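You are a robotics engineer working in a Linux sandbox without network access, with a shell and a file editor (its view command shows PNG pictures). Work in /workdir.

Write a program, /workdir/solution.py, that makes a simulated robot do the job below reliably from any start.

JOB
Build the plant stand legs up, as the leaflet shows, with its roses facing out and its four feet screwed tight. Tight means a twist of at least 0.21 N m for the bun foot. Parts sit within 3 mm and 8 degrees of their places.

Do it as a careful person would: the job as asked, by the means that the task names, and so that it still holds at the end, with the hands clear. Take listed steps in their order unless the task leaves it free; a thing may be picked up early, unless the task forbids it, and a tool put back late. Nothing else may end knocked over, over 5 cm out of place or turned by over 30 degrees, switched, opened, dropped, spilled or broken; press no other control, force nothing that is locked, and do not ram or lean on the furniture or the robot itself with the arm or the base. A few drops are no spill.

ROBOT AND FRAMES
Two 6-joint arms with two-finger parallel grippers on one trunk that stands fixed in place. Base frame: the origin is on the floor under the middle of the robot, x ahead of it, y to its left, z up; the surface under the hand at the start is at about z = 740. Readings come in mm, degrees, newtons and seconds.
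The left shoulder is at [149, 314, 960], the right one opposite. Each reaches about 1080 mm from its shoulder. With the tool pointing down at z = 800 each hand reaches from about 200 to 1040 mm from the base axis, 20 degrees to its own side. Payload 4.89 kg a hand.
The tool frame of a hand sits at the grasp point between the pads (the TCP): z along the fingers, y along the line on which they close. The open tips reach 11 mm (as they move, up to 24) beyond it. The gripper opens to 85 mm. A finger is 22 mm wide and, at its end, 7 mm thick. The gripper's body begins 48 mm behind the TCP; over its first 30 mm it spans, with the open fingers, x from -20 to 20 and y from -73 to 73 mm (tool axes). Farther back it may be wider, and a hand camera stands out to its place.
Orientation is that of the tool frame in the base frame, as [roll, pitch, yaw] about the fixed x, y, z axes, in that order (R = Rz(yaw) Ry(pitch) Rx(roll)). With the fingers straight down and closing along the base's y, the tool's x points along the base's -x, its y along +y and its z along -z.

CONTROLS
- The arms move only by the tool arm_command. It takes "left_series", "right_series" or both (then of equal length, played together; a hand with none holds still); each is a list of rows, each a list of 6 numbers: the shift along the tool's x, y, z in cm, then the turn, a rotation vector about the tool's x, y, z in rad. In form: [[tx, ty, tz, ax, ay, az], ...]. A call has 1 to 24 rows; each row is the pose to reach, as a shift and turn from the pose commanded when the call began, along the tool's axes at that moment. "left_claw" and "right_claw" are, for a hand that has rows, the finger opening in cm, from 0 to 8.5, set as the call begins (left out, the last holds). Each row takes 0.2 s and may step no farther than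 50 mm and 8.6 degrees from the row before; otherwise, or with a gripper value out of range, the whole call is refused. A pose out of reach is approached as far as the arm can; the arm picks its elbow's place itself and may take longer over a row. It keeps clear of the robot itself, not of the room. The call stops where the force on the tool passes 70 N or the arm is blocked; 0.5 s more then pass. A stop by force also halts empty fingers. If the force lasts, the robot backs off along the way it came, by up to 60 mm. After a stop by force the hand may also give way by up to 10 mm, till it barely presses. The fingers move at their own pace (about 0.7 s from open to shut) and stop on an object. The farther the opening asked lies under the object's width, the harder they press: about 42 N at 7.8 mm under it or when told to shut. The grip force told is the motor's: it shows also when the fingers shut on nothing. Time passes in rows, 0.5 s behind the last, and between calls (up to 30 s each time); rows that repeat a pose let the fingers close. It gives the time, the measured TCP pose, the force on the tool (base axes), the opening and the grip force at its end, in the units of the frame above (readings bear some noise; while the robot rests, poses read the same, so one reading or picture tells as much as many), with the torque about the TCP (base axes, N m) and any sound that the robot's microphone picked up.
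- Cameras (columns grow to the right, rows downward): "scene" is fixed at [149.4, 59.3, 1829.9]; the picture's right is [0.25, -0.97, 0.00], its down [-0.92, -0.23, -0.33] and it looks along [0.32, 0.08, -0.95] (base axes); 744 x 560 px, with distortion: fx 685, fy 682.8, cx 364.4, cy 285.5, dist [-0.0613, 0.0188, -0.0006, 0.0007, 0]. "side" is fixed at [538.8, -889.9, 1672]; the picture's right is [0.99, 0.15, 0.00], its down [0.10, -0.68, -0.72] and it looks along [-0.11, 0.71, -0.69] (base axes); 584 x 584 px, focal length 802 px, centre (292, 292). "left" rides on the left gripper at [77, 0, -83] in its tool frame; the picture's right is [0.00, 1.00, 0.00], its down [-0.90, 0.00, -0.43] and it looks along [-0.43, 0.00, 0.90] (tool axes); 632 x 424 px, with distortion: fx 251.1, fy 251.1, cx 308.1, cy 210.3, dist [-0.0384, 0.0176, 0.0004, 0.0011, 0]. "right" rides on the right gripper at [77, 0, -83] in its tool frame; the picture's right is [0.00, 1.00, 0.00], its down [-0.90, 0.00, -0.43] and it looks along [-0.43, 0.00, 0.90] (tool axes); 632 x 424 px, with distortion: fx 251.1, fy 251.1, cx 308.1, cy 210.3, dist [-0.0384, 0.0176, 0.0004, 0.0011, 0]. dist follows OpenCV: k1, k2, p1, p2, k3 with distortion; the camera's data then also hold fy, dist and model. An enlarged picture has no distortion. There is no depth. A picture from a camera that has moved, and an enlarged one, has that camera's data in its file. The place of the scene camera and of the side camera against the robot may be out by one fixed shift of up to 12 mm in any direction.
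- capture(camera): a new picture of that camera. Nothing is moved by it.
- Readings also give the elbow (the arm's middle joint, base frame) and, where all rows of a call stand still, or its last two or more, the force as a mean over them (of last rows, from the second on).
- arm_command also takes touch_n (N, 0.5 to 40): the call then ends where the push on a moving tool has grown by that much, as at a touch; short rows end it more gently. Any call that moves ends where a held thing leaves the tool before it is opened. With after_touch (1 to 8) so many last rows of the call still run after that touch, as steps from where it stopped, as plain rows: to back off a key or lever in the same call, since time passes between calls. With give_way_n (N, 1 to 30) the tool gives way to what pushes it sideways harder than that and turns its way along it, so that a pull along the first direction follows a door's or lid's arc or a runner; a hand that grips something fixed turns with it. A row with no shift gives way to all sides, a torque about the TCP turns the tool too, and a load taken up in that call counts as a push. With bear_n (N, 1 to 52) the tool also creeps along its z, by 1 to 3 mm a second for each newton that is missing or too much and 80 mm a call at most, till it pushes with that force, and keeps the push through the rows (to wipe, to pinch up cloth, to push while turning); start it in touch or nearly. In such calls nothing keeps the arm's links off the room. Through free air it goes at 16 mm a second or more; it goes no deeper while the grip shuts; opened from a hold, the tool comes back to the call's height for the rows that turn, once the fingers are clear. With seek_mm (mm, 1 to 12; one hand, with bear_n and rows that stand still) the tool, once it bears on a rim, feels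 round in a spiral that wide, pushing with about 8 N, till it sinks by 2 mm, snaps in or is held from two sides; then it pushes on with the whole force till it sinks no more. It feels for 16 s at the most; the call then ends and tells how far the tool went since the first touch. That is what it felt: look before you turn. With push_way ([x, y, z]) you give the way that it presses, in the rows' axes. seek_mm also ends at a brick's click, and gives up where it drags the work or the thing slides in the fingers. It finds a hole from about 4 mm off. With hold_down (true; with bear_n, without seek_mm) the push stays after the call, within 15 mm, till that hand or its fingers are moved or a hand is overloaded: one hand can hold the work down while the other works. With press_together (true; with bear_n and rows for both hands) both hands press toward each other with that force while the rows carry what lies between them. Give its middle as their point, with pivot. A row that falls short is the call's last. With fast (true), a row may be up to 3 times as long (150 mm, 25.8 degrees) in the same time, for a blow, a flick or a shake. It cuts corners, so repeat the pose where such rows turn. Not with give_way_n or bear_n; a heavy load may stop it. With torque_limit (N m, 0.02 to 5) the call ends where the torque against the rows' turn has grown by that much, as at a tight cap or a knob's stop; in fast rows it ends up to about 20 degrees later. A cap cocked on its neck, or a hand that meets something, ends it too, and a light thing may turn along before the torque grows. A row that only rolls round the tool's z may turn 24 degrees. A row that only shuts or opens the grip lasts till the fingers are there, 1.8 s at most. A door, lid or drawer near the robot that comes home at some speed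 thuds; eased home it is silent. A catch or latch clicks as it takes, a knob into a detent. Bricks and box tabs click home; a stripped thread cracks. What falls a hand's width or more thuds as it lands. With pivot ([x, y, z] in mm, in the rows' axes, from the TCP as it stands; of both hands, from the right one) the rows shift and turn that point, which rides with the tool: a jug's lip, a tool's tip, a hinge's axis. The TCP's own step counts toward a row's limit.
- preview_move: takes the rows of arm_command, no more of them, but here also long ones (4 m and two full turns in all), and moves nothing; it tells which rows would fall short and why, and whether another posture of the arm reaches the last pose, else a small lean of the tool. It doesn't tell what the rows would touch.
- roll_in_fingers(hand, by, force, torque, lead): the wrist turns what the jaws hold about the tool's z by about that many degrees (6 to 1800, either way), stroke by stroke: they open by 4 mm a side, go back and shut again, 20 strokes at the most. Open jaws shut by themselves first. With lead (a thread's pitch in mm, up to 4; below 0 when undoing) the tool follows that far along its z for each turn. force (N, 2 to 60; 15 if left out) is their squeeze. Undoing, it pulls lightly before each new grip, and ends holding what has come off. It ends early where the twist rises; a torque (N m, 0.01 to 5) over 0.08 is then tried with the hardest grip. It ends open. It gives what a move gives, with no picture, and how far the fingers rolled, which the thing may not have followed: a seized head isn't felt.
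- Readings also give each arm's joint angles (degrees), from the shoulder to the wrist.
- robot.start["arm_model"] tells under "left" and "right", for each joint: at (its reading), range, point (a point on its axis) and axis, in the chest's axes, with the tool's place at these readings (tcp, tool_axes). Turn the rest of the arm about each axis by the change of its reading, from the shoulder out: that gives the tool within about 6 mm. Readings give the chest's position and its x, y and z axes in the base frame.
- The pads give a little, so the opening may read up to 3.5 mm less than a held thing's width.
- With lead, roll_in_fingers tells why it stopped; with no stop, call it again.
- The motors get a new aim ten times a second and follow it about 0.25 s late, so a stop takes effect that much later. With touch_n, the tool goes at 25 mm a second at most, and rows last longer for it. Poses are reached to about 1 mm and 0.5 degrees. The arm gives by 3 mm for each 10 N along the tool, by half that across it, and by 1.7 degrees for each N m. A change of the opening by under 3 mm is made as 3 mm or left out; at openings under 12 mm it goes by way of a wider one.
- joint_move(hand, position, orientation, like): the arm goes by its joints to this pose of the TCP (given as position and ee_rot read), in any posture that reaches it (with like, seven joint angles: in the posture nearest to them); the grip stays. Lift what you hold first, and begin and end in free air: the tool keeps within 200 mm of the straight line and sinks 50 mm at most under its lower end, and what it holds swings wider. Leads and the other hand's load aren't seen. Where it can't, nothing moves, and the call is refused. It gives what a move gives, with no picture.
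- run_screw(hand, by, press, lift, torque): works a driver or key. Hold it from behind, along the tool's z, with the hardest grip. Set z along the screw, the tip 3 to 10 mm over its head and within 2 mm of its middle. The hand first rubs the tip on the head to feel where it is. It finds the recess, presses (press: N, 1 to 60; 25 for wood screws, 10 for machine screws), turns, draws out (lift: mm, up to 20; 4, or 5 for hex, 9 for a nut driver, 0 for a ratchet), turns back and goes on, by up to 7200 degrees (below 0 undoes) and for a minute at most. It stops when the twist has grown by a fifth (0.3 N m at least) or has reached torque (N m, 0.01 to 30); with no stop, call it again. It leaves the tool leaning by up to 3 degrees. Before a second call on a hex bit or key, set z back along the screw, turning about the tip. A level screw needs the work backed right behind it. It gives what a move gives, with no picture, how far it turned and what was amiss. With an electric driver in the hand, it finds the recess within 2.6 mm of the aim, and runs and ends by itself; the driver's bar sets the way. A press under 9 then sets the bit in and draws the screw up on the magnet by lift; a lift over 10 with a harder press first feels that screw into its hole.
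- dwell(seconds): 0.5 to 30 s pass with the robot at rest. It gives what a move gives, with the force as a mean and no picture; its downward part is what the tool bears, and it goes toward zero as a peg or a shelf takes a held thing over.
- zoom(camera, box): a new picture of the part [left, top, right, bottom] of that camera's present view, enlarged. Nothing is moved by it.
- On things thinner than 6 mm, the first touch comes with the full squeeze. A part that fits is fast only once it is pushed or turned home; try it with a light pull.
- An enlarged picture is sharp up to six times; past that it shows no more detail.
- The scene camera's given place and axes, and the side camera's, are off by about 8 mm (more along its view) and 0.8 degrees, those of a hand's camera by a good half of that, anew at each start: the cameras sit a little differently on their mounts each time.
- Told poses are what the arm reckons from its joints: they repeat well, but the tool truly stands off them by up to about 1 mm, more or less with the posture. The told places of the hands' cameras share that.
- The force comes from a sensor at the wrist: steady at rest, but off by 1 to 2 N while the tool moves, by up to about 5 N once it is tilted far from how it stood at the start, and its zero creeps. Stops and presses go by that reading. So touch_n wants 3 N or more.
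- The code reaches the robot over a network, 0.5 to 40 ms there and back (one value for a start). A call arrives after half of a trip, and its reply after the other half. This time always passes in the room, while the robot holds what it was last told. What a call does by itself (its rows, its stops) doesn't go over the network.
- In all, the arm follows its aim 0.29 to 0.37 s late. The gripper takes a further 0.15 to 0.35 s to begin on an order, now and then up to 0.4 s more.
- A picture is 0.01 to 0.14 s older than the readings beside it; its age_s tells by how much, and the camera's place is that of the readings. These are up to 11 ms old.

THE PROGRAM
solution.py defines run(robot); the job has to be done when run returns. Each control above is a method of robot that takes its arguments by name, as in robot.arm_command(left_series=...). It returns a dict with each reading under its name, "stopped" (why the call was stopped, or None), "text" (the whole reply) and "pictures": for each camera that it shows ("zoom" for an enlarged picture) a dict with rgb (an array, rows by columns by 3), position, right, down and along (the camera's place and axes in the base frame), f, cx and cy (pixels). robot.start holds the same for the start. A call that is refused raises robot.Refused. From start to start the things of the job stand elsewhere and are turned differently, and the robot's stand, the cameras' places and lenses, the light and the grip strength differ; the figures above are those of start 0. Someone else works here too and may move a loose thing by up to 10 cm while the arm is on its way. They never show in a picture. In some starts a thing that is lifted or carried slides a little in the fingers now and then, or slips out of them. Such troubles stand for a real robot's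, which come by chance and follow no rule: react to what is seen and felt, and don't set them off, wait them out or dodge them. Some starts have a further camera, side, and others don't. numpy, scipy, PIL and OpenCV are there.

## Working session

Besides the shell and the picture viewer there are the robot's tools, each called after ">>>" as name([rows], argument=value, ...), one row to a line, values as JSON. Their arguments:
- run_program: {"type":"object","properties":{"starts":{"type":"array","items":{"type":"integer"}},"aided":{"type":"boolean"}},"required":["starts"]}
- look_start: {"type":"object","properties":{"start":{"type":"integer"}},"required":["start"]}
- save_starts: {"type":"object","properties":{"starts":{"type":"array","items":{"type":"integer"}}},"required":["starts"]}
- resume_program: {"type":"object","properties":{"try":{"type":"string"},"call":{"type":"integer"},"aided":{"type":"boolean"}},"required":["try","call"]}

Start 0 reads:
time: 0.0
left_position: [317.9, 461.8, 1042.9]
left_ee_rot: [180.0, 0.0, 180.0]
left_ft_force: [0.0, 0.0, 0.0]
left_torque: [0.0, 0.0, 0.0]
left_opening: 85.2
left_finger_force: 0.1
left_joint angles: [-40.1, -39.0, 0.0, 129.8, 90.8, 90.0, -40.0]
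left_elbow: [-140.0, 242.0, 1290.1]
right_position: [559.3, 32.4, 1057.5]
right_ee_rot: [180.0, 0.0, -180.0]
right_ft_force: [0.0, 0.0, 0.0]
right_torque: [0.0, 0.0, 0.0]
right_opening: 85.2
right_finger_force: 0.1
right_joint angles: [30.7, 23.8, 0.0, 73.5, 97.3, 90.0, 30.7]
right_elbow: [203.9, -326.0, 1349.0]
chest position: [0.1, -0.1, 960.0]
chest axes: [[1.0, -0.0002, 0.0], [0.0002, 1.0, 0.0], [0.0, 0.0, 1.0]]
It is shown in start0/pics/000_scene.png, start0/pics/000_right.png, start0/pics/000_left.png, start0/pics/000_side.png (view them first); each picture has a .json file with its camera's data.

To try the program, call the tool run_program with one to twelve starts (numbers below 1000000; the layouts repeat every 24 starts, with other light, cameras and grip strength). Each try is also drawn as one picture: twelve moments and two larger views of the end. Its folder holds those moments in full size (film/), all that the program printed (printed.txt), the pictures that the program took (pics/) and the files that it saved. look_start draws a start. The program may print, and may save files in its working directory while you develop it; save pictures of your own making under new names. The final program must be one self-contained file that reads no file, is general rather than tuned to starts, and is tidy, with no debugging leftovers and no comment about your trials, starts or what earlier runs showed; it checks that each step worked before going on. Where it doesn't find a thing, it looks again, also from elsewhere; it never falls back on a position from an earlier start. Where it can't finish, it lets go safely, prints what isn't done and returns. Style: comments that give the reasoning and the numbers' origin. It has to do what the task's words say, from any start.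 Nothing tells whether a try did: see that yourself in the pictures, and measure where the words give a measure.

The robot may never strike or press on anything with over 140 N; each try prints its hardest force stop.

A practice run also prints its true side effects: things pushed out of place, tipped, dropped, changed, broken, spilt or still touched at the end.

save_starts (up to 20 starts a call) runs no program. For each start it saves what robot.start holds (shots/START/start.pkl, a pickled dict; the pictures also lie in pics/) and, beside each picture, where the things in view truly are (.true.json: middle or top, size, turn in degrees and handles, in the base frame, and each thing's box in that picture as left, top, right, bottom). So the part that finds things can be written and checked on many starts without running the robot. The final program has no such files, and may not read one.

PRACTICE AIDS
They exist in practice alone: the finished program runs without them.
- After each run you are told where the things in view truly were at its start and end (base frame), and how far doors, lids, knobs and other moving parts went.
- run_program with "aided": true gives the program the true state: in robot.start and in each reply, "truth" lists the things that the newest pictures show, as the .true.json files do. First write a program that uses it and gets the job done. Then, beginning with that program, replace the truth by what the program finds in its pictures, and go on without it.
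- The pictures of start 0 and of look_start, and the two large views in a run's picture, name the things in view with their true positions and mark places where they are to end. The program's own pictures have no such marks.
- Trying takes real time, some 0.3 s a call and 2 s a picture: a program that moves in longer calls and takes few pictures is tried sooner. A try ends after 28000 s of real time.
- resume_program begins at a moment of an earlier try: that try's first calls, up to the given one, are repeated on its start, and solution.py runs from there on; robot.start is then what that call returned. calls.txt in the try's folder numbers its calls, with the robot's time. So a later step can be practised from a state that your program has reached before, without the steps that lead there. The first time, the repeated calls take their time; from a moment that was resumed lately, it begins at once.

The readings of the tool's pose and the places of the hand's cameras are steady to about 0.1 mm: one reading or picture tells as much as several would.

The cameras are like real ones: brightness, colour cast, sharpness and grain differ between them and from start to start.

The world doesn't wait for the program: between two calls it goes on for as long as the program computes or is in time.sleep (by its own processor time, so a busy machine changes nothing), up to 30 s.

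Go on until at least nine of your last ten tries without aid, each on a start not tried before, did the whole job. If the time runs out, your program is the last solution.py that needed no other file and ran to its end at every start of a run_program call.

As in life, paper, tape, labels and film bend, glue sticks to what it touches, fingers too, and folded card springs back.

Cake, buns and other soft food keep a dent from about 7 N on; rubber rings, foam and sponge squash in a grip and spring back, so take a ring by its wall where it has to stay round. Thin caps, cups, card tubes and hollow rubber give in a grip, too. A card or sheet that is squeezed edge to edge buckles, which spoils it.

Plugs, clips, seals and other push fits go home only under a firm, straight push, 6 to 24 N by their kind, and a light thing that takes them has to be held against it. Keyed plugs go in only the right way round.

```bash
cd /workdir; ls -la . start0 start0/pics; cat start0/pics/*.json; nproc; free -g; python3 -c "import cv2, numpy, scipy; print(cv2.__version__, numpy.__version__, scipy.__version__)"
```

```text
.:
total 16
drwxr-xr-x  4 agent agent 4096 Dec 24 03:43 .
drwxr-xr-x 22 root  root  4096 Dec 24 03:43 ..
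drwxr-xr-x  2 agent agent 4096 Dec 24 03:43 pics
drwxr-xr-x  3 agent agent 4096 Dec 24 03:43 start0

start0:
total 12
drwxr-xr-x 3 agent agent 4096 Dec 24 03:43 .
drwxr-xr-x 4 agent agent 4096 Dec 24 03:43 ..
drwxr-xr-x 2 agent agent 4096 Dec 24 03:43 pics

start0/pics:
total 1828
drwxr-xr-x 2 agent agent   4096 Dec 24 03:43 .
drwxr-xr-x 3 agent agent   4096 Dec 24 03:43 ..
-rw-r--r-- 1 agent agent    272 Jan  1  1970 000_left.json
-rw-r--r-- 1 agent agent 348573 Jan  1  1970 000_left.png
-rw-r--r-- 1 agent agent    272 Jan  1  1970 000_right.json
-rw-r--r-- 1 agent agent 345331 Jan  1  1970 000_right.png
-rw-r--r-- 1 agent agent    274 Jan  1  1970 000_scene.json
-rw-r--r-- 1 agent agent 562752 Jan  1  1970 000_scene.png
-rw-r--r-- 1 agent agent    194 Jan  1  1970 000_side.json
-rw-r--r-- 1 agent agent 581391 Jan  1  1970 000_side.png
{"position": [242.0, 461.4, 1127.2], "right": [-0.002, 1.0, -0.0016], "down": [0.9025, 0.0024, 0.4309], "along": [0.4309, -0.0007, -0.9025], "f": 251.1, "cx": 308.1, "cy": 210.3, "fy": 251.1, "dist": [-0.0384, 0.0176, 0.0004, 0.0011, 0], "model": "radial", "age_s": 0.029}{"position": [483.1, 33.0, 1140.6], "right": [-0.0009, 1.0, -0.0011], "down": [0.9025, 0.0013, 0.4309], "along": [0.4309, -0.0006, -0.9025], "f": 251.1, "cx": 308.1, "cy": 210.3, "fy": 251.1, "dist": [-0.0384, 0.0176, 0.0004, 0.0011, 0], "model": "radial", "age_s": 0.036}{"position": [149.4, 59.3, 1829.9], "right": [0.2452, -0.9695, 0.0], "down": [-0.9167, -0.2319, -0.3253], "along": [0.3154, 0.0798, -0.9456], "f": 685.0, "cx": 364.4, "cy": 285.5, "fy": 682.8, "dist": [-0.0613, 0.0188, -0.0006, 0.0007, 0], "model": "radial", "age_s": 0.036}{"position": [538.8, -889.9, 1672.0], "right": [0.9885, 0.1514, 0.0], "down": [0.1048, -0.684, -0.722], "along": [-0.1093, 0.7136, -0.6919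], "f": 802.3, "cx": 292.0, "cy": 292.0, "age_s": 0.027}2
               total        used        free      shared  buff/cache   available
Mem:               3           0           3           0           0           3
Swap:              0           0           0
4.12.0 2.3.5 1.16.1
```

View /workdir/start0/pics/000_scene.png

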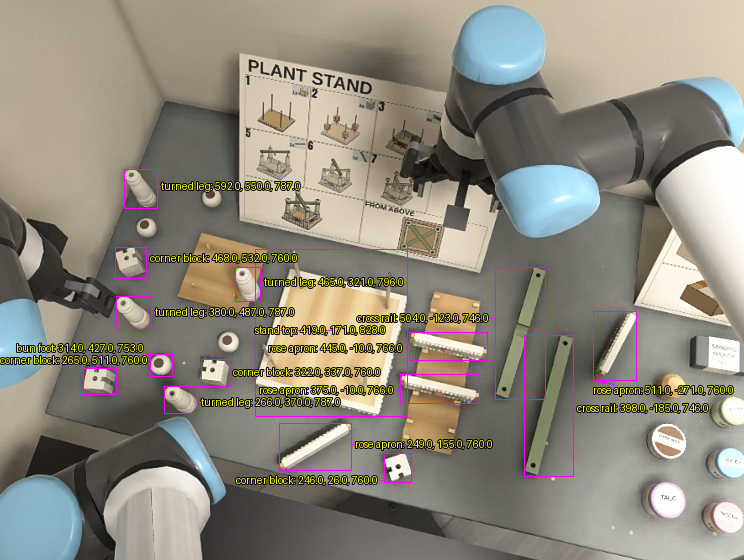

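View /workdir/start0/pics/000_side.png

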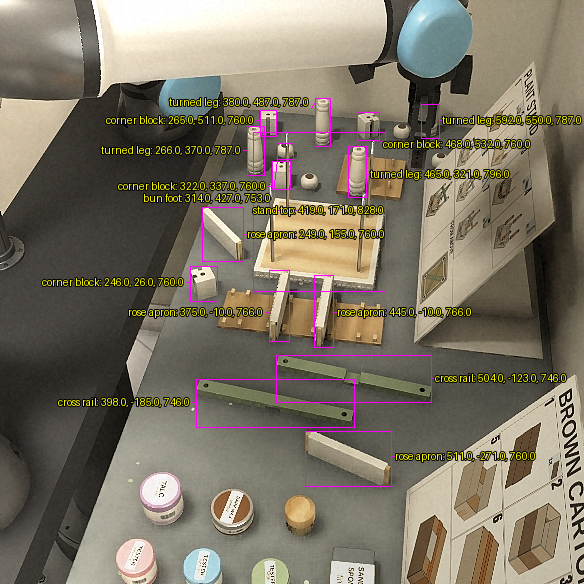

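View /workdir/start0/pics/000_right.png

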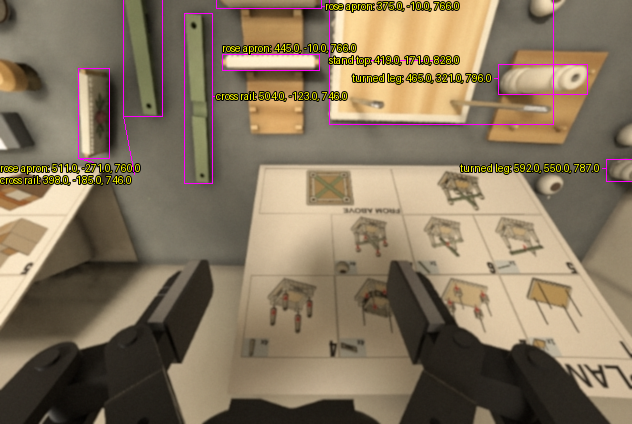

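View /workdir/start0/pics/000_left.png

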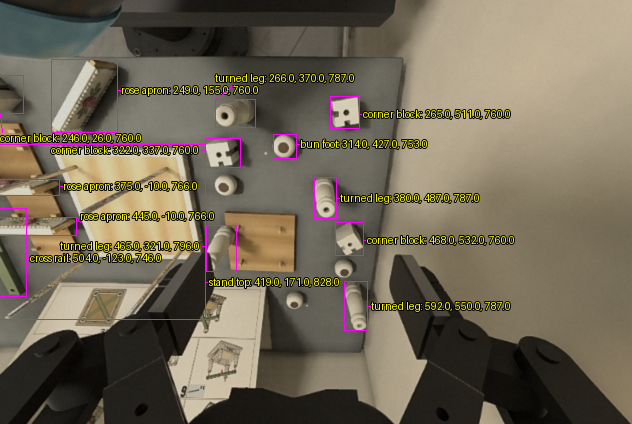

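>>> save_starts(starts=[0,1,2,3,4,5,6,7,8,9,10,11])

```text
shots/0: start.pkl, pics/000_scene.true.json, pics/000_right.true.json, pics/000_left.true.json, pics/000_side.true.json
shots/1: start.pkl, pics/000_scene.true.json, pics/000_right.true.json, pics/000_left.true.json, pics/000_side.true.json
shots/2: start.pkl, 
shots/3: start.pkl, pics/000_scene.true.json, pics/000_right.true.json, pics/000_left.true.json, pics/000_side.true.json
shots/4: start.pkl, pics/000_scene.true.json, pics/000_right.true.json, pics/000_left.true.json, pics/000_side.true.json
shots/5: start.pkl, pics/000_scene.true.json, pics/000_right.true.json, pics/000_left.true.json, pics/000_side.true.json
shots/6: start.pkl, pics/000_scene.true.json, pics/000_right.true.json, pics/000_left.true.json, pics/000_side.true.json
shots/7: start.pkl, pics/000_scene.true.json, pics/000_right.true.json, pics/000_left.true.json, pics/000_side.true.json
shots/8: start.pkl, pics/000_scene.true.json, pics/000_right.true.json, pics/000_left.true.json, pics/000_side.true.json
shots/9: start.pkl, pics/000_scene.true.json, pics/000_right.true.json, pics/000_left.true.json, pics/000_side.true.json
shots/10: start.pkl, pics/000_scene.true.json, pics/000_right.true.json, pics/000_left.true.json, pics/000_side.true.json
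shots/11: start.pkl, pics/000_scene.true.json, pics/000_right.true.json, pics/000_left.true.json, pics/000_side.true.json
```

>>> look_start(start=1)

```text
time: 0.0
left_position: [318.7, 400.3, 1085.8]
left_ee_rot: [-180.0, 0.1, -179.9]
left_ft_force: [0.0, 0.0, 0.0]
left_torque: [0.0, 0.0, 0.0]
left_opening: 85.0
left_finger_force: 0.0
left_joint angles: [-26.7, -39.1, 0.0, 123.5, 84.5, 90.0, -26.6]
left_elbow: [-176.1, 293.1, 1289.9]
right_position: [555.7, -576.3, 997.7]
right_ee_rot: [-180.0, 0.0, 180.0]
right_ft_force: [0.0, 0.0, 0.0]
right_torque: [0.0, 0.0, 0.0]
right_opening: 85.0
right_finger_force: 0.0
right_joint angles: [-32.4, 5.1, 0.0, 106.4, 111.4, 90.0, -32.4]
right_elbow: [96.0, -433.9, 1383.0]
chest position: [-0.0, -0.1, 960.1]
chest axes: [[1.0, 0.0002, 0.0], [-0.0002, 1.0, 0.0], [0.0, 0.0, 1.0]]
pictures: runs/002_start1/pics/000_scene.png, runs/002_start1/pics/000_right.png, runs/002_start1/pics/000_left.png, runs/002_start1/pics/000_side.png
```

```bash
cd /workdir; ls -R shots/0 shots/2 runs; python3 -c "
import json
d=json.load(open('shots/0/pics/000_scene.true.json'))
print(type(d))
print(json.dumps(d,indent=None)[:9000])
"
python3 -c "
import pickle
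d=pickle.load(open('shots/0/start.pkl','rb'))
for k,v in d.items():
    if k=='pictures':
        for c,p in v.items(): print(c,{a:(b if a!='rgb' else b.shape) for a,b in p.items()})
    else: print(k,':',v)
"
```

```text
runs:
002_start1

runs/002_start1:
pics

runs/002_start1/pics:
000_left.json
000_left.png
000_right.json
000_right.png
000_scene.json
000_scene.png
000_side.json
000_side.png

shots/0:
pics
start.pkl

shots/0/pics:
000_left.json
000_left.png
000_left.true.json
000_right.json
000_right.png
000_right.true.json
000_scene.json
000_scene.png
000_scene.true.json
000_side.json
000_side.png
000_side.true.json

shots/2:
pics
start.pkl

shots/2/pics:
000_left.json
000_left.png
000_right.json
000_right.png
000_scene.json
000_scene.png
000_side.json
000_side.png
<class 'dict'>
{"time_s": 0.0, "things": [{"name": "stand top", "centre": [419.0, 171.0, 828.0], "size": [200.0, 200.0, 175.0], "yaw": 179.0, "tilt": 0, "foot_top_z": [740.0, 915.0], "box": [255, 249, 407, 416]}, {"name": "corner block", "centre": [246.0, 26.0, 760.0], "size": [32.0, 32.0, 40.0], "yaw": 122.0, "tilt": 0, "foot_top_z": [740.0, 780.0], "box": [384, 453, 411, 482]}, {"name": "rose apron", "centre": [249.0, 155.0, 760.0], "size": [120.0, 16.0, 39.0], "yaw": 134.0, "tilt": 0, "foot_top_z": [740.0, 779.0], "box": [279, 423, 351, 470]}, {"name": "turned leg", "centre": [266.0, 370.0, 787.0], "size": [30.0, 30.0, 95.0], "yaw": -106.0, "tilt": 0, "foot_top_z": [740.0, 835.0], "box": [164, 386, 197, 413]}, {"name": "corner block", "centre": [322.0, 337.0, 760.0], "size": [32.0, 32.0, 40.0], "yaw": 6.0, "tilt": 0, "foot_top_z": [740.0, 780.0], "box": [201, 359, 229, 386]}, {"name": "rose apron", "centre": [375.0, -10.0, 766.0], "size": [120.0, 16.0, 39.0], "yaw": -90.0, "tilt": 0, "foot_top_z": [746.0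, 785.0], "box": [400, 374, 479, 403]}, {"name": "turned leg", "centre": [465.0, 321.0, 796.0], "size": [30.0, 30.0, 95.0], "yaw": 174.0, "tilt": 0, "foot_top_z": [749.0, 844.0], "box": [235, 267, 260, 301]}, {"name": "corner block", "centre": [468.0, 532.0, 760.0], "size": [32.0, 32.0, 40.0], "yaw": -56.0, "tilt": 0, "foot_top_z": [740.0, 780.0], "box": [115, 247, 146, 278]}, {"name": "rose apron", "centre": [445.0, -10.0, 766.0], "size": [120.0, 16.0, 39.0], "yaw": -90.0, "tilt": 0, "foot_top_z": [746.0, 785.0], "box": [409, 332, 487, 360]}, {"name": "turned leg", "centre": [380.0, 487.0, 787.0], "size": [30.0, 30.0, 95.0], "yaw": -72.0, "tilt": 0, "foot_top_z": [740.0, 835.0], "box": [116, 296, 151, 329]}, {"name": "corner block", "centre": [265.0, 511.0, 760.0], "size": [32.0, 32.0, 40.0], "yaw": -80.0, "tilt": 0, "foot_top_z": [740.0, 780.0], "box": [83, 368, 116, 394]}, {"name": "rose apron", "centre": [511.0, -271.0, 760.0], "size": [120.0, 16.0, 39.0], "yaw": 161.0, "tilt": 0, "foot_top_z": [740.0, 779.0], "box": [593, 311, 636, 380]}, {"name": "turned leg", "centre": [592.0, 550.0, 787.0], "size": [30.0, 30.0, 95.0], "yaw": -171.0, "tilt": 0, "foot_top_z": [740.0, 835.0], "box": [124, 169, 157, 208]}, {"name": "cross rail", "centre": [504.0, -123.0, 746.0], "size": [228.0, 20.0, 12.0], "yaw": 173.0, "tilt": 0, "foot_top_z": [740.0, 752.0], "box": [495, 267, 545, 399]}, {"name": "cross rail", "centre": [398.0, -185.0, 746.0], "size": [228.0, 20.0, 12.0], "yaw": -6.0, "tilt": 180, "foot_top_z": [740.0, 752.0], "box": [524, 335, 573, 476]}, {"name": "bun foot", "centre": [314.0, 427.0, 753.0], "size": [32.0, 32.0, 27.0], "yaw": -82.0, "tilt": 0, "foot_top_z": [740.0, 767.0], "box": [150, 354, 172, 376]}]}
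stopped : None
text : time: 0.0
left_position: [317.9, 461.8, 1042.9]
left_ee_rot: [180.0, 0.0, 180.0]
left_ft_force: [0.0, 0.0, 0.0]
left_torque: [0.0, 0.0, 0.0]
left_opening: 85.2
left_finger_force: 0.1
left_joint angles: [-40.1, -39.0, 0.0, 129.8, 90.8, 90.0, -40.0]
left_elbow: [-140.0, 242.0, 1290.1]
right_position: [559.3, 32.4, 1057.5]
right_ee_rot: [180.0, 0.0, -180.0]
right_ft_force: [0.0, 0.0, 0.0]
right_torque: [0.0, 0.0, 0.0]
right_opening: 85.2
right_finger_force: 0.1
right_joint angles: [30.7, 23.8, 0.0, 73.5, 97.3, 90.0, 30.7]
right_elbow: [203.9, -326.0, 1349.0]
chest position: [0.1, -0.1, 960.0]
chest axes: [[1.0, -0.0002, 0.0], [0.0002, 1.0, 0.0], [0.0, 0.0, 1.0]]
time : 0.0
left_position : [317.9, 461.8, 1042.9]
left_ee_rot : [180.0, 0.0, 180.0]
left_ft_force : [0.0, 0.0, 0.0]
left_torque : [0.0, 0.0, 0.0]
left_opening : 85.2
left_finger_force : 0.1
left_joint angles : [-40.1, -39.0, 0.0, 129.8, 90.8, 90.0, -40.0]
left_elbow : [-140.0, 242.0, 1290.1]
right_position : [559.3, 32.4, 1057.5]
right_ee_rot : [180.0, 0.0, -180.0]
right_ft_force : [0.0, 0.0, 0.0]
right_torque : [0.0, 0.0, 0.0]
right_opening : 85.2
right_finger_force : 0.1
right_joint angles : [30.7, 23.8, 0.0, 73.5, 97.3, 90.0, 30.7]
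right_elbow : [203.9, -326.0, 1349.0]
chest position : [0.1, -0.1, 960.0]
chest axes : [[1.0, -0.0002, 0.0], [0.0002, 1.0, 0.0], [0.0, 0.0, 1.0]]
scene {'position': array([ 149.4,   59.3, 1829.9]), 'right': array([ 0.2452, -0.9695,  0.    ]), 'down': array([-0.9167, -0.2319, -0.3253]), 'along': array([ 0.3154,  0.0798, -0.9456]), 'f': 685.0, 'cx': 364.4, 'cy': 285.5, 'fy': 682.8, 'dist': array([-0.0613,  0.0188, -0.0006,  0.0007,  0.    ]), 'model': 'radial', 'age_s': 0.036, 'rgb': (560, 744, 3)}
right {'position': array([ 483.1,   33. , 1140.6]), 'right': array([-9.0e-04,  1.0e+00, -1.1e-03]), 'down': array([0.9025, 0.0013, 0.4309]), 'along': array([ 4.309e-01, -6.000e-04, -9.025e-01]), 'f': 251.1, 'cx': 308.1, 'cy': 210.3, 'fy': 251.1, 'dist': array([-0.0384,  0.0176,  0.0004,  0.0011,  0.    ]), 'model': 'radial', 'age_s': 0.036, 'rgb': (424, 632, 3)}
left {'position': array([ 242. ,  461.4, 1127.2]), 'right': array([-0.002 ,  1.    , -0.0016]), 'down': array([0.9025, 0.0024, 0.4309]), 'along': array([ 4.309e-01, -7.000e-04, -9.025e-01]), 'f': 251.1, 'cx': 308.1, 'cy': 210.3, 'fy': 251.1, 'dist': array([-0.0384,  0.0176,  0.0004,  0.0011,  0.    ]), 'model': 'radial', 'age_s': 0.029, 'rgb': (424, 632, 3)}
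side {'position': array([ 538.8, -889.9, 1672. ]), 'right': array([0.9885, 0.1514, 0.    ]), 'down': array([ 0.1048, -0.684 , -0.722 ]), 'along': array([-0.1093,  0.7136, -0.6919]), 'f': 802.3, 'cx': 292.0, 'cy': 292.0, 'age_s': 0.027, 'rgb': (584, 584, 3)}
arm_model : {'left': {'at': [-40.05, -39.03, 0.0, 129.79, 90.77, 90.01, -39.99], 'range': [[-170.0, 170.0], [-95.0, 112.0], [0.0, 0.0], [2.0, 164.0], [-66.0, 273.0], [-170.0, 170.0], [-175.0, 175.0]], 'point': [[60.0, 420.0, 0.0], [148.8, 314.4, 0.0], [148.8, 314.4, 0.0], [-140.4, 242.4, 330.1], [159.7, 494.6, 325.0], [241.4, 397.4, 325.0], [317.9, 461.8, 225.0]], 'axis': [[0.0, 0.0, -1.0], [-0.6435, 0.7655, 0.0], [0.0, 0.0, 0.0], [-0.6435, 0.7655, 0.0], [0.6435, -0.7655, 0.0], [0.7655, 0.6435, 0.0002], [-0.0001, -0.0003, 1.0]], 'slides': [False, False, False, False, False, False, False], 'tcp': [318.0, 461.8, 82.9], 'tool_axes': [[-1.0, -0.0011, -0.0001], [-0.0011, 1.0, 0.0003], [0.0001, 0.0003, -1.0]]}, 'right': {'at': [30.71, 23.79, 0.0, 73.45, 97.25, 89.97, 30.71], 'range': [[-170.0, 170.0], [-95.0, 112.0], [0.0, 0.0], [2.0, 164.0], [-66.0, 273.0], [-170.0, 170.0], [-175.0, 175.0]], 'point': [[60.0, -420.0, 0.0], [-10.5, -301.4, 0.0], [-10.5, -301.4, 0.0], [203.8, -326.4, 388.9], [538.2, -127.8, 339.4], [473.3, -18.6, 339.4], [559.3, 32.5, 239.4]], 'axis': [[0.0, 0.0, 1.0], [-0.5107, 0.8598, 0.0], [0.0, 0.0, 0.0], [-0.5107, 0.8598, 0.0], [0.5107, -0.8598, 0.0], [-0.8598, -0.5107, -0.0001], [-0.0002, 0.0005, -1.0]], 'slides': [False, False, False, False, False, False, False], 'tcp': [559.3, 32.5, 97.4], 'tool_axes': [[-1.0, 0.0, 0.0002], [0.0, 1.0, 0.0005], [-0.0002, 0.0005, -1.0]]}}
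```

View /workdir/runs/002_start1/pics/000_scene.png

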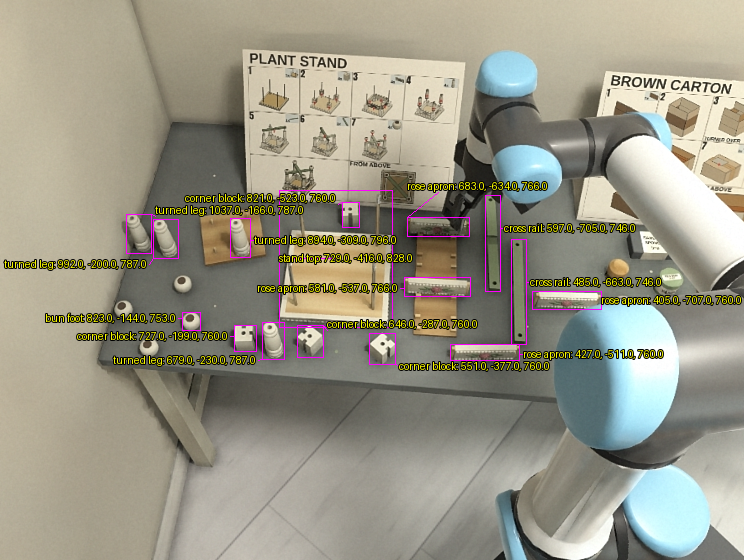

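>>> save_starts(starts=[12,13,14,15,16,17,18,19,20,21,22,23])

```text
shots/12: start.pkl, pics/000_scene.true.json, pics/000_right.true.json, pics/000_left.true.json, pics/000_side.true.json
shots/13: start.pkl, pics/000_scene.true.json, pics/000_right.true.json, pics/000_left.true.json, pics/000_side.true.json
shots/14: start.pkl, pics/000_scene.true.json, pics/000_right.true.json, pics/000_left.true.json, pics/000_side.true.json
shots/15: start.pkl, pics/000_scene.true.json, pics/000_right.true.json, pics/000_left.true.json, pics/000_side.true.json
shots/16: start.pkl, pics/000_scene.true.json, pics/000_right.true.json, pics/000_left.true.json, pics/000_side.true.json
shots/17: start.pkl, pics/000_scene.true.json, pics/000_right.true.json, pics/000_left.true.json, pics/000_side.true.json
shots/18: start.pkl, pics/000_scene.true.json, pics/000_right.true.json, pics/000_left.true.json, pics/000_side.true.json
shots/19: start.pkl, pics/000_scene.true.json, pics/000_right.true.json, pics/000_left.true.json, pics/000_side.true.json
shots/20: start.pkl, pics/000_scene.true.json, pics/000_right.true.json, pics/000_left.true.json, pics/000_side.true.json
shots/21: start.pkl, pics/000_scene.true.json, pics/000_right.true.json, pics/000_left.true.json, pics/000_side.true.json
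shots/22: start.pkl, pics/000_scene.true.json, pics/000_right.true.json, pics/000_left.true.json, pics/000_side.true.json
shots/23: start.pkl, pics/000_scene.true.json, pics/000_right.true.json, pics/000_left.true.json, pics/000_side.true.json
```

```bash
cd /workdir; cat > solution.py <<'EOF'
import numpy as np
from PIL import Image
def run(robot):
    def z(cam, box, name):
        r = robot.zoom(camera=cam, box=box)
        p = r["pictures"]["zoom"]
        print(name, p["rgb"].shape, {k:v for k,v in p.items() if k!="rgb"}, r["time"])
        Image.fromarray(p["rgb"]).save(name+".png")
    z("scene",[235,40,470,215],"leaf_all")
    z("scene",[240,60,360,150],"leaf_a")
    z("scene",[345,65,465,155],"leaf_b")
    z("scene",[240,120,360,210],"leaf_c")
    z("scene",[330,120,450,210],"leaf_d")
    z("scene",[230,300,350,390],"blocks")
    z("scene",[270,180,410,330],"top")
    z("scene",[390,200,530,340],"rack")
    z("scene",[110,200,270,360],"legs")
    print(robot.start["text"])
    print([x for x in dir(robot) if not x.startswith("_")])
EOF
```

```text
(no output)
```

>>> run_program(starts=[1], aided=true)

```text
start 1: the program crashed; ended at 0 s after 1 calls; force stops 0; side effects: none; picture: runs/004_start1/film.png
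truly, at the start (base frame, mm): stand top middle [729.0, -416.0, 828.0], turned -134.0 degrees; corner block middle [727.0, -199.0, 760.0], turned -128.0 degrees; rose apron middle [427.0, -511.0, 760.0], turned -129.0 degrees; turned leg middle [992.0, -200.0, 787.0], turned -36.0 degrees; corner block middle [551.0, -377.0, 760.0], turned -175.0 degrees; rose apron middle [581.0, -537.0, 766.0], turned -134.0 degrees; turned leg middle [1037.0, -166.0, 787.0], turned -10.0 degrees; corner block middle [646.0, -287.0, 760.0], turned 10.0 degrees; rose apron middle [405.0, -707.0, 760.0], turned -132.0 degrees; turned leg middle [894.0, -309.0, 796.0], turned 156.0 degrees; corner block middle [821.0, -523.0, 760.0], turned 53.0 degrees; rose apron middle [683.0, -634.0, 766.0], turned -134.0 degrees; turned leg middle [679.0, -230.0, 787.0], turned 105.0 degrees; cross rail middle [597.0, -705.0, 746.0], turned -43.0 degrees; cross rail middle [485.0, -663.0, 746.0], turned -45.0 degrees; bun foot middle [823.0, -144.0, 753.0], turned -114.0 degrees
truly, at the end (base frame, mm): stand top middle [729.0, -416.0, 828.0], turned -134.0 degrees; corner block middle [727.0, -199.0, 760.0], turned -128.0 degrees; rose apron middle [427.0, -511.0, 760.0], turned -129.0 degrees; turned leg middle [992.0, -200.0, 787.0], turned -36.0 degrees; corner block middle [551.0, -377.0, 760.0], turned -175.0 degrees; rose apron middle [581.0, -537.0, 766.0], turned -134.0 degrees; turned leg middle [1037.0, -166.0, 787.0], turned -10.0 degrees; corner block middle [646.0, -287.0, 760.0], turned 10.0 degrees; rose apron middle [405.0, -707.0, 760.0], turned -132.0 degrees; turned leg middle [894.0, -309.0, 796.0], turned 156.0 degrees; corner block middle [821.0, -523.0, 760.0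], turned 53.0 degrees; rose apron middle [683.0, -634.0, 766.0], turned -134.0 degrees; turned leg middle [679.0, -230.0, 787.0], turned 105.0 degrees; cross rail middle [597.0, -705.0, 746.0], turned -43.0 degrees; cross rail middle [485.0, -663.0, 746.0], turned -45.0 degrees; bun foot middle [823.0, -144.0, 753.0], turned -114.0 degrees
Traceback (most recent call last):
  File "solution.py", line 9, in run
    z("scene",[235,40,470,215],"leaf_all")
    ~^^^^^^^^^^^^^^^^^^^^^^^^^^^^^^^^^^^^^
  File "solution.py", line 7, in z
    print(name, p["rgb"].shape, {k:v for k,v in p.items() if k!="rgb"}, r["time"])
                                                                        ~^^^^^^^^
KeyError: 'time'
```

```bash
cd /workdir; python3 -c "
import pickle, numpy as np, json, os
from PIL import Image, ImageDraw
for g in range(4):
    im=Image.new('RGB',(744*3,560*2))
    for i in range(6):
        s=g*6+i
        d=pickle.load(open(f'shots/{s}/start.pkl','rb'))
        a=Image.fromarray(d['pictures']['scene']['rgb'])
        ImageDraw.Draw(a).text((5,5),str(s),fill=(255,0,0))
        im.paste(a,((i%3)*744,(i//3)*560))
        p=d['pictures']
        print(s,list(p),p['scene']['rgb'].shape,p['scene']['position'],p['scene']['along'],p['scene']['f'],p['left']['f'],p['left']['rgb'].shape,d['left_position'],d['right_position'],d['chest position'])
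    im.save(f'pics/all{g}.png')
"
```

```text
0 ['scene', 'right', 'left', 'side'] (560, 744, 3) [ 149.4   59.3 1829.9] [ 0.3154  0.0798 -0.9456] 685.0 251.1 (424, 632, 3) [317.9, 461.8, 1042.9] [559.3, 32.4, 1057.5] [0.1, -0.1, 960.0]
1 ['scene', 'right', 'left', 'side'] (560, 744, 3) [ 133.7   29.  1923.3] [ 0.4049 -0.3398 -0.8489] 715.9 251.1 (424, 632, 3) [318.7, 400.3, 1085.8] [555.7, -576.3, 997.7] [-0.0, -0.1, 960.1]
2 ['scene', 'right', 'left', 'side'] (560, 744, 3) [ 309.3 -250.  2035.5] [ 0.267  -0.1328 -0.9545] 715.9 251.1 (424, 632, 3) [317.4, 401.1, 1039.1] [373.7, -527.9, 997.4] [0.1, 0.2, 959.9]
3 ['scene', 'right', 'left', 'side'] (560, 744, 3) [ 348.3 -358.8 1821.9] [ 0.3264 -0.0997 -0.94  ] 643.2 251.1 (424, 632, 3) [554.5, -79.6, 981.4] [356.2, -489.1, 1023.8] [0.0, 0.1, 959.9]
4 ['scene', 'right', 'left', 'side'] (560, 744, 3) [ 428.   408.8 1841.1] [ 0.191  -0.09   -0.9775] 579.4 251.1 (424, 632, 3) [447.2, 452.7, 1015.2] [554.3, 80.0, 1003.3] [-0.0, -0.1, 960.0]
5 ['scene', 'right', 'left', 'side'] (560, 744, 3) [ 907.5  107.1 1782.3] [-0.2019  0.1736 -0.9639] 510.8 251.1 (424, 632, 3) [480.8, 494.9, 1001.2] [556.1, 71.8, 1047.7] [0.0, -0.1, 960.0]
6 ['scene', 'right', 'left', 'side'] (560, 744, 3) [ 351.1  399.3 1799. ] [ 0.2388 -0.0497 -0.9698] 585.3 251.1 (424, 632, 3) [469.2, 632.3, 998.1] [472.4, 41.9, 999.9] [-0.2, 0.1, 959.9]
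7 ['scene', 'right', 'left', 'side'] (560, 744, 3) [ 558.2 -271.2 1851.2] [ 0.1415 -0.0959 -0.9853] 677.1 251.1 (424, 632, 3) [560.0, -27.7, 1042.7] [443.5, -531.4, 1015.7] [-0.0, 0.1, 960.0]
8 ['scene', 'right', 'left', 'side'] (560, 744, 3) [ 826.9  312.7 1820.1] [-0.0615 -0.076  -0.9952] 576.4 251.1 (424, 632, 3) [429.8, 359.2, 1045.1] [560.1, 6.9, 994.7] [0.2, -0.1, 960.1]
9 ['scene', 'right', 'left', 'side'] (560, 744, 3) [ 515.2 -258.9 1850.2] [ 0.1116 -0.1181 -0.9867] 688.8 251.1 (424, 632, 3) [559.6, -33.5, 1043.2] [423.2, -579.6, 1034.2] [0.0, -0.1, 960.1]
10 ['scene', 'right', 'left', 'side'] (560, 744, 3) [ 698.3 -175.4 1817.9] [ 0.0266 -0.1264 -0.9916] 556.8 251.1 (424, 632, 3) [559.7, 32.0, 1048.2] [522.1, -501.6, 990.3] [-0.1, 0.1, 960.0]
11 ['scene', 'right', 'left', 'side'] (560, 744, 3) [ 299.3  245.7 2184.6] [ 0.2406 -0.0246 -0.9703] 715.9 251.1 (424, 632, 3) [463.2, 478.7, 1035.6] [559.8, 12.3, 1071.9] [-0.1, -0.0, 960.0]
12 ['scene', 'right', 'left', 'side'] (560, 744, 3) [ 457.4  474.7 1819.5] [ 0.1576 -0.1336 -0.9784] 552.5 251.1 (424, 632, 3) [366.1, 502.4, 1039.9] [560.2, 7.8, 1066.1] [0.1, -0.0, 959.9]
13 ['scene', 'right', 'left', 'side'] (560, 744, 3) [ 536.4 -249.9 1818.3] [ 0.1073 -0.1152 -0.9875] 671.2 251.1 (424, 632, 3) [560.4, 3.3, 1008.8] [410.2, -508.3, 1058.2] [0.2, 0.1, 960.0]
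14 ['scene', 'right', 'left', 'side'] (560, 744, 3) [ 444.8  284.1 1809.3] [ 0.2533  0.0825 -0.9639] 579.7 251.1 (424, 632, 3) [426.3, 514.4, 1050.9] [467.0, 83.2, 1013.0] [0.2, 0.1, 960.2]
15 ['scene', 'right', 'left', 'side'] (560, 744, 3) [ 436.7  264.6 1800.3] [ 0.1907 -0.0631 -0.9796] 604.2 251.1 (424, 632, 3) [389.1, 404.5, 1035.7] [558.5, -46.4, 1065.4] [0.0, 0.1, 960.1]
16 ['scene', 'right', 'left', 'side'] (560, 744, 3) [ 363.1  239.5 1775.1] [ 0.2824  0.0245 -0.959 ] 660.2 251.1 (424, 632, 3) [406.6, 503.1, 1048.7] [468.1, 76.0, 1058.0] [0.1, -0.1, 960.0]
17 ['scene', 'right', 'left', 'side'] (560, 744, 3) [ 304.4 -103.4 2166.1] [ 0.2984  0.2074 -0.9316] 715.9 251.1 (424, 632, 3) [423.8, 432.3, 990.9] [558.4, -44.2, 1016.2] [0.1, 0.1, 960.0]
18 ['scene', 'right', 'left', 'side'] (560, 744, 3) [ 408.9  292.5 1786.5] [ 0.1756 -0.0617 -0.9825] 586.6 251.1 (424, 632, 3) [393.2, 400.0, 994.2] [557.7, -56.2, 1084.7] [0.1, 0.1, 959.9]
19 ['scene', 'right', 'left', 'side'] (560, 744, 3) [ 282.   424.2 2132.6] [ 0.2732 -0.1583 -0.9488] 715.9 251.1 (424, 632, 3) [456.3, 379.6, 1028.7] [560.1, -19.8, 1070.6] [-0.3, -0.1, 960.1]
20 ['scene', 'right', 'left', 'side'] (560, 744, 3) [ 363.2  181.9 1855.9] [ 0.2484  0.0649 -0.9665] 673.5 251.1 (424, 632, 3) [546.8, 568.5, 1007.0] [467.6, 78.3, 1048.8] [-0.1, 0.2, 960.0]
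21 ['scene', 'right', 'left', 'side'] (560, 744, 3) [  49.7   45.4 1766.1] [ 0.3582  0.1692 -0.9182] 715.9 251.1 (424, 632, 3) [304.2, 470.7, 1003.2] [560.0, 28.3, 982.5] [-0.1, -0.1, 960.0]
22 ['scene', 'right', 'left', 'side'] (560, 744, 3) [ 409.1  531.9 1801.2] [ 0.2362 -0.2291 -0.9443] 536.0 251.1 (424, 632, 3) [429.7, 537.0, 996.1] [560.3, -8.4, 1004.1] [0.1, 0.0, 960.0]
23 ['scene', 'right', 'left', 'side'] (560, 744, 3) [ 460.1  376.1 1830.6] [ 0.1265  0.0237 -0.9917] 598.0 251.1 (424, 632, 3) [398.8, 509.5, 1084.3] [558.2, 43.1, 1059.4] [-0.0, 0.0, 960.0]
```

View /workdir/pics/all0.png

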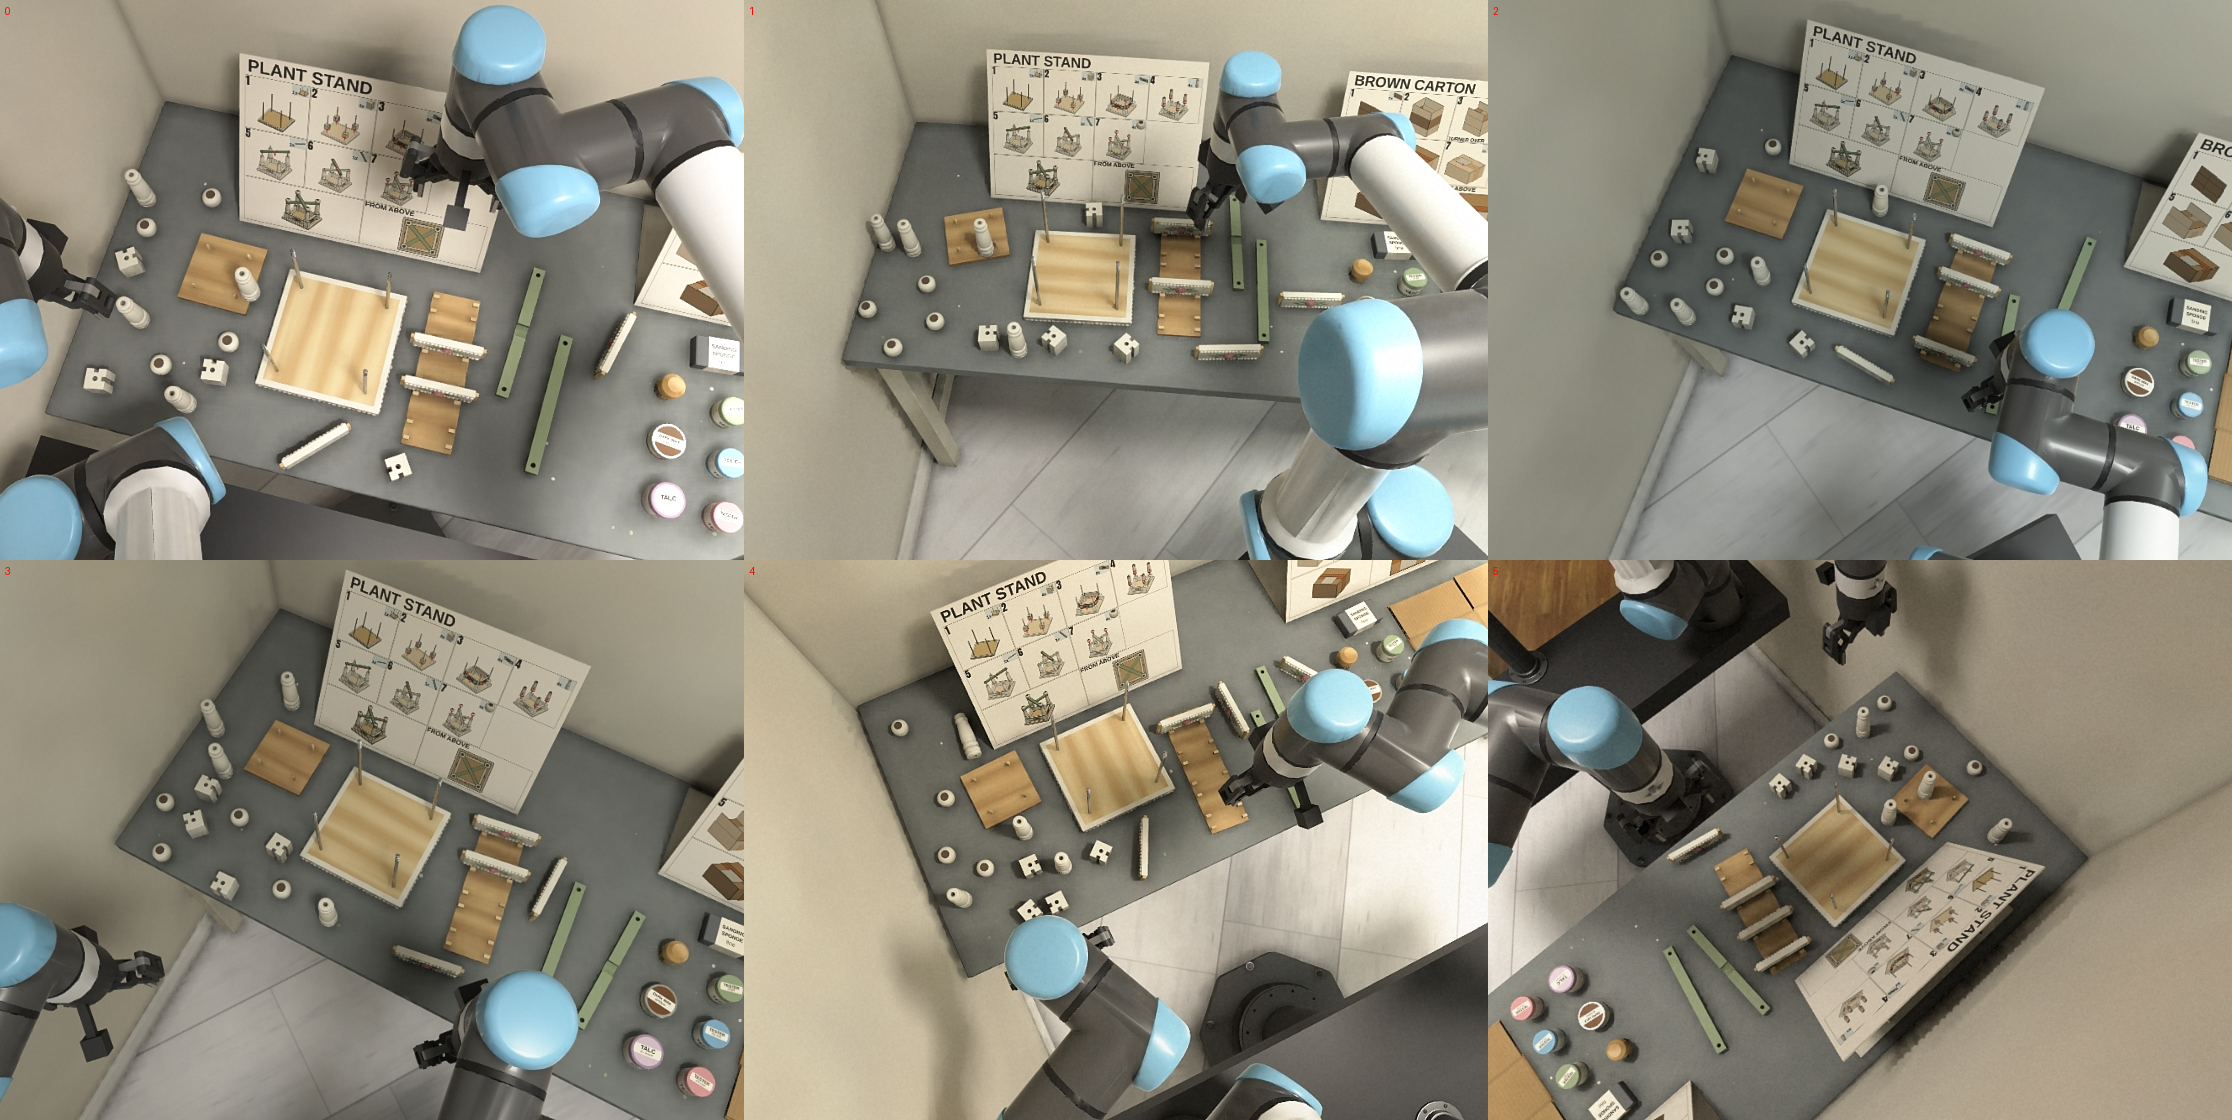

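View /workdir/pics/all1.png

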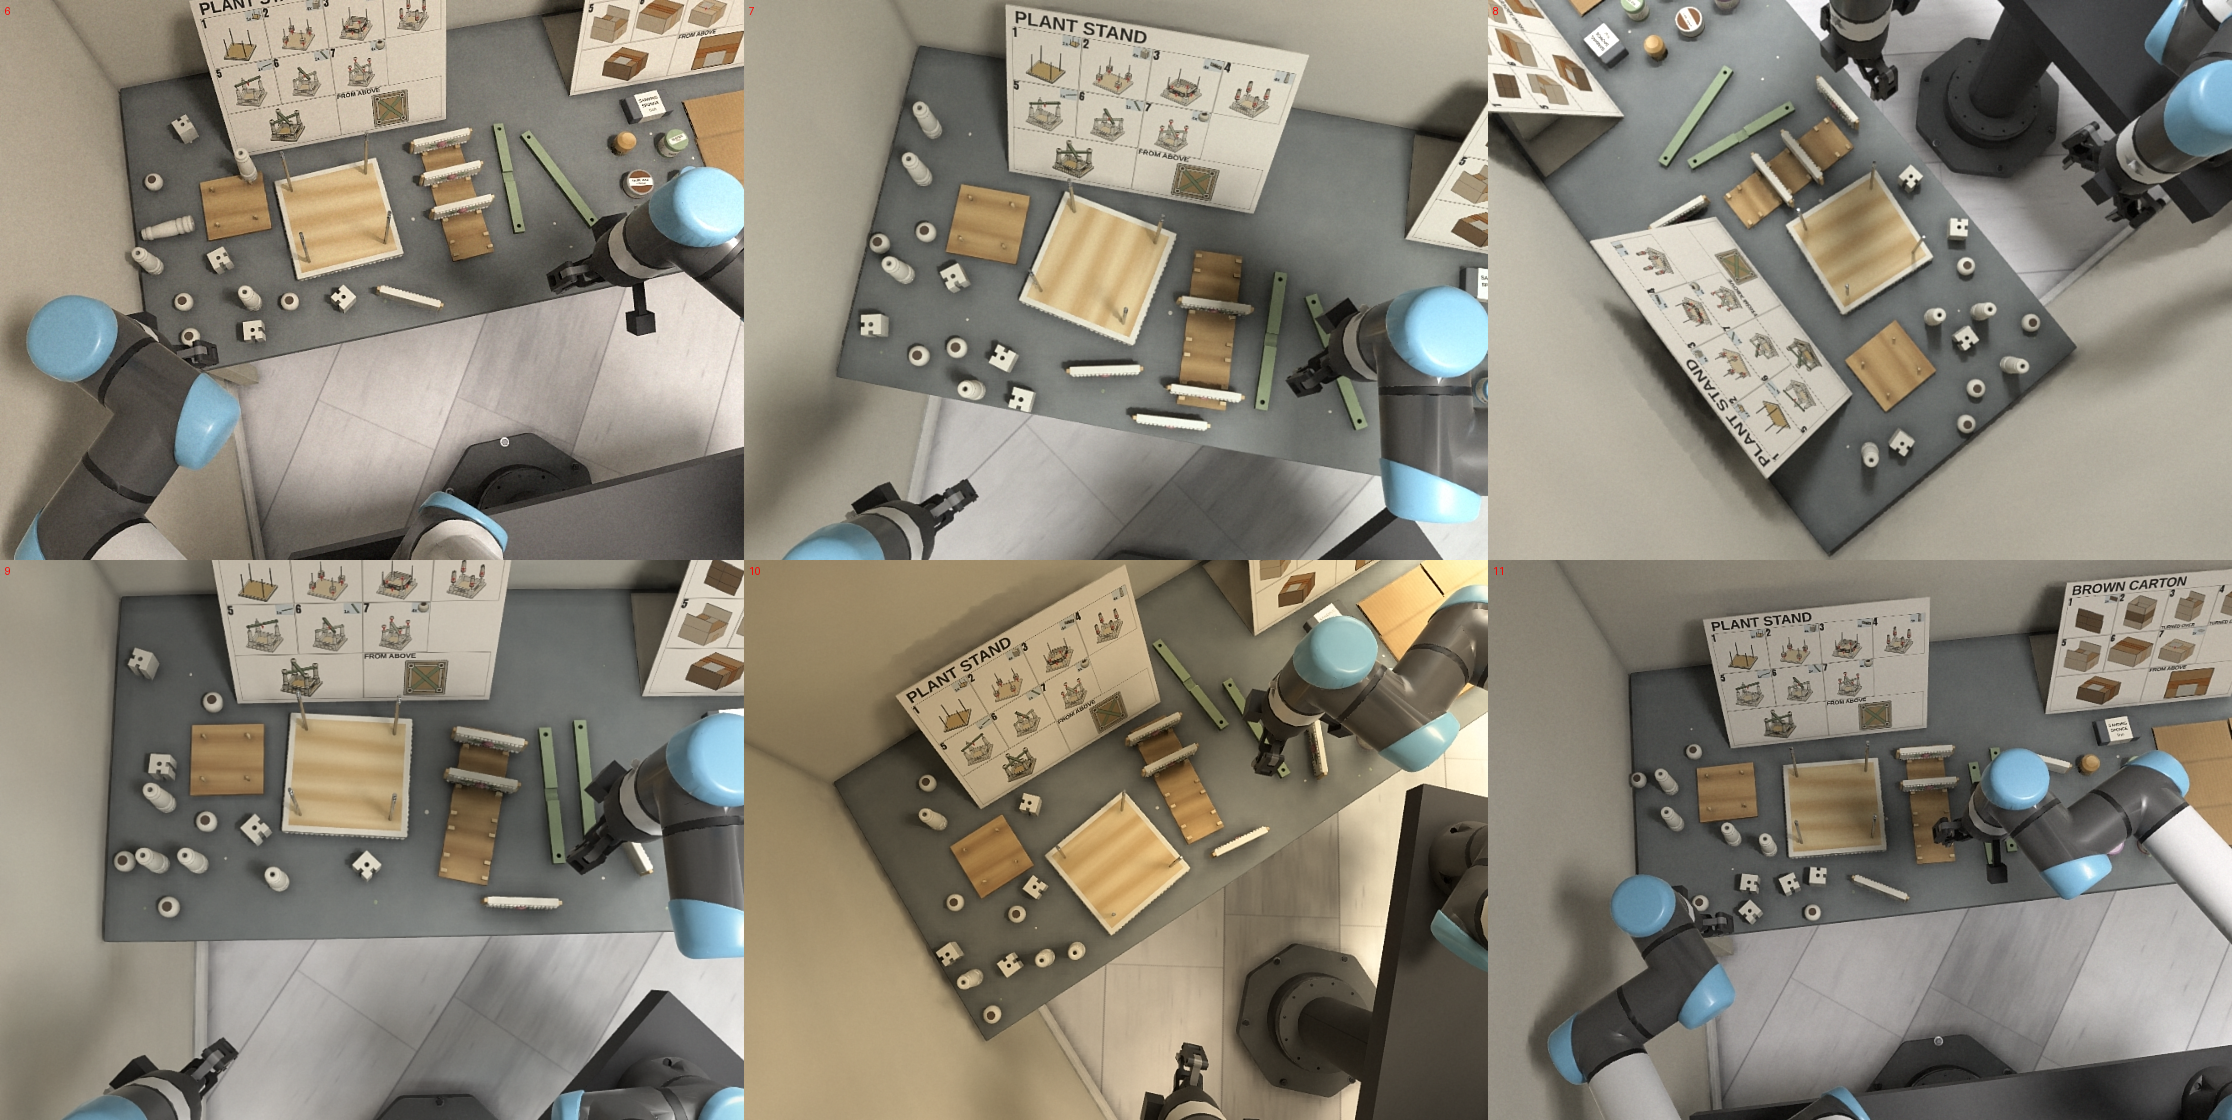

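```bash
cd /workdir; sed -i 's/, r\["time"\])/, list(r))/' solution.py; ls -R runs/004_start1; cat runs/004_start1/calls.txt
```

```text
runs/004_start1:
calls.txt
film
film.png
pics
printed.txt
solution.py

runs/004_start1/film:
00_0s.png
01_0s.png
02_0s.png
03_0s.png
04_0s.png
05_0s.png
06_0s.png
07_0s.png
08_0s.png
09_0s.png
10_0s.png
11_0s.png

runs/004_start1/pics:
000_left.json
000_left.png
000_right.json
000_right.png
000_scene.json
000_scene.png
000_side.json
000_side.png
001_zoom.json
001_zoom.png
1 0.1 s zoom
```

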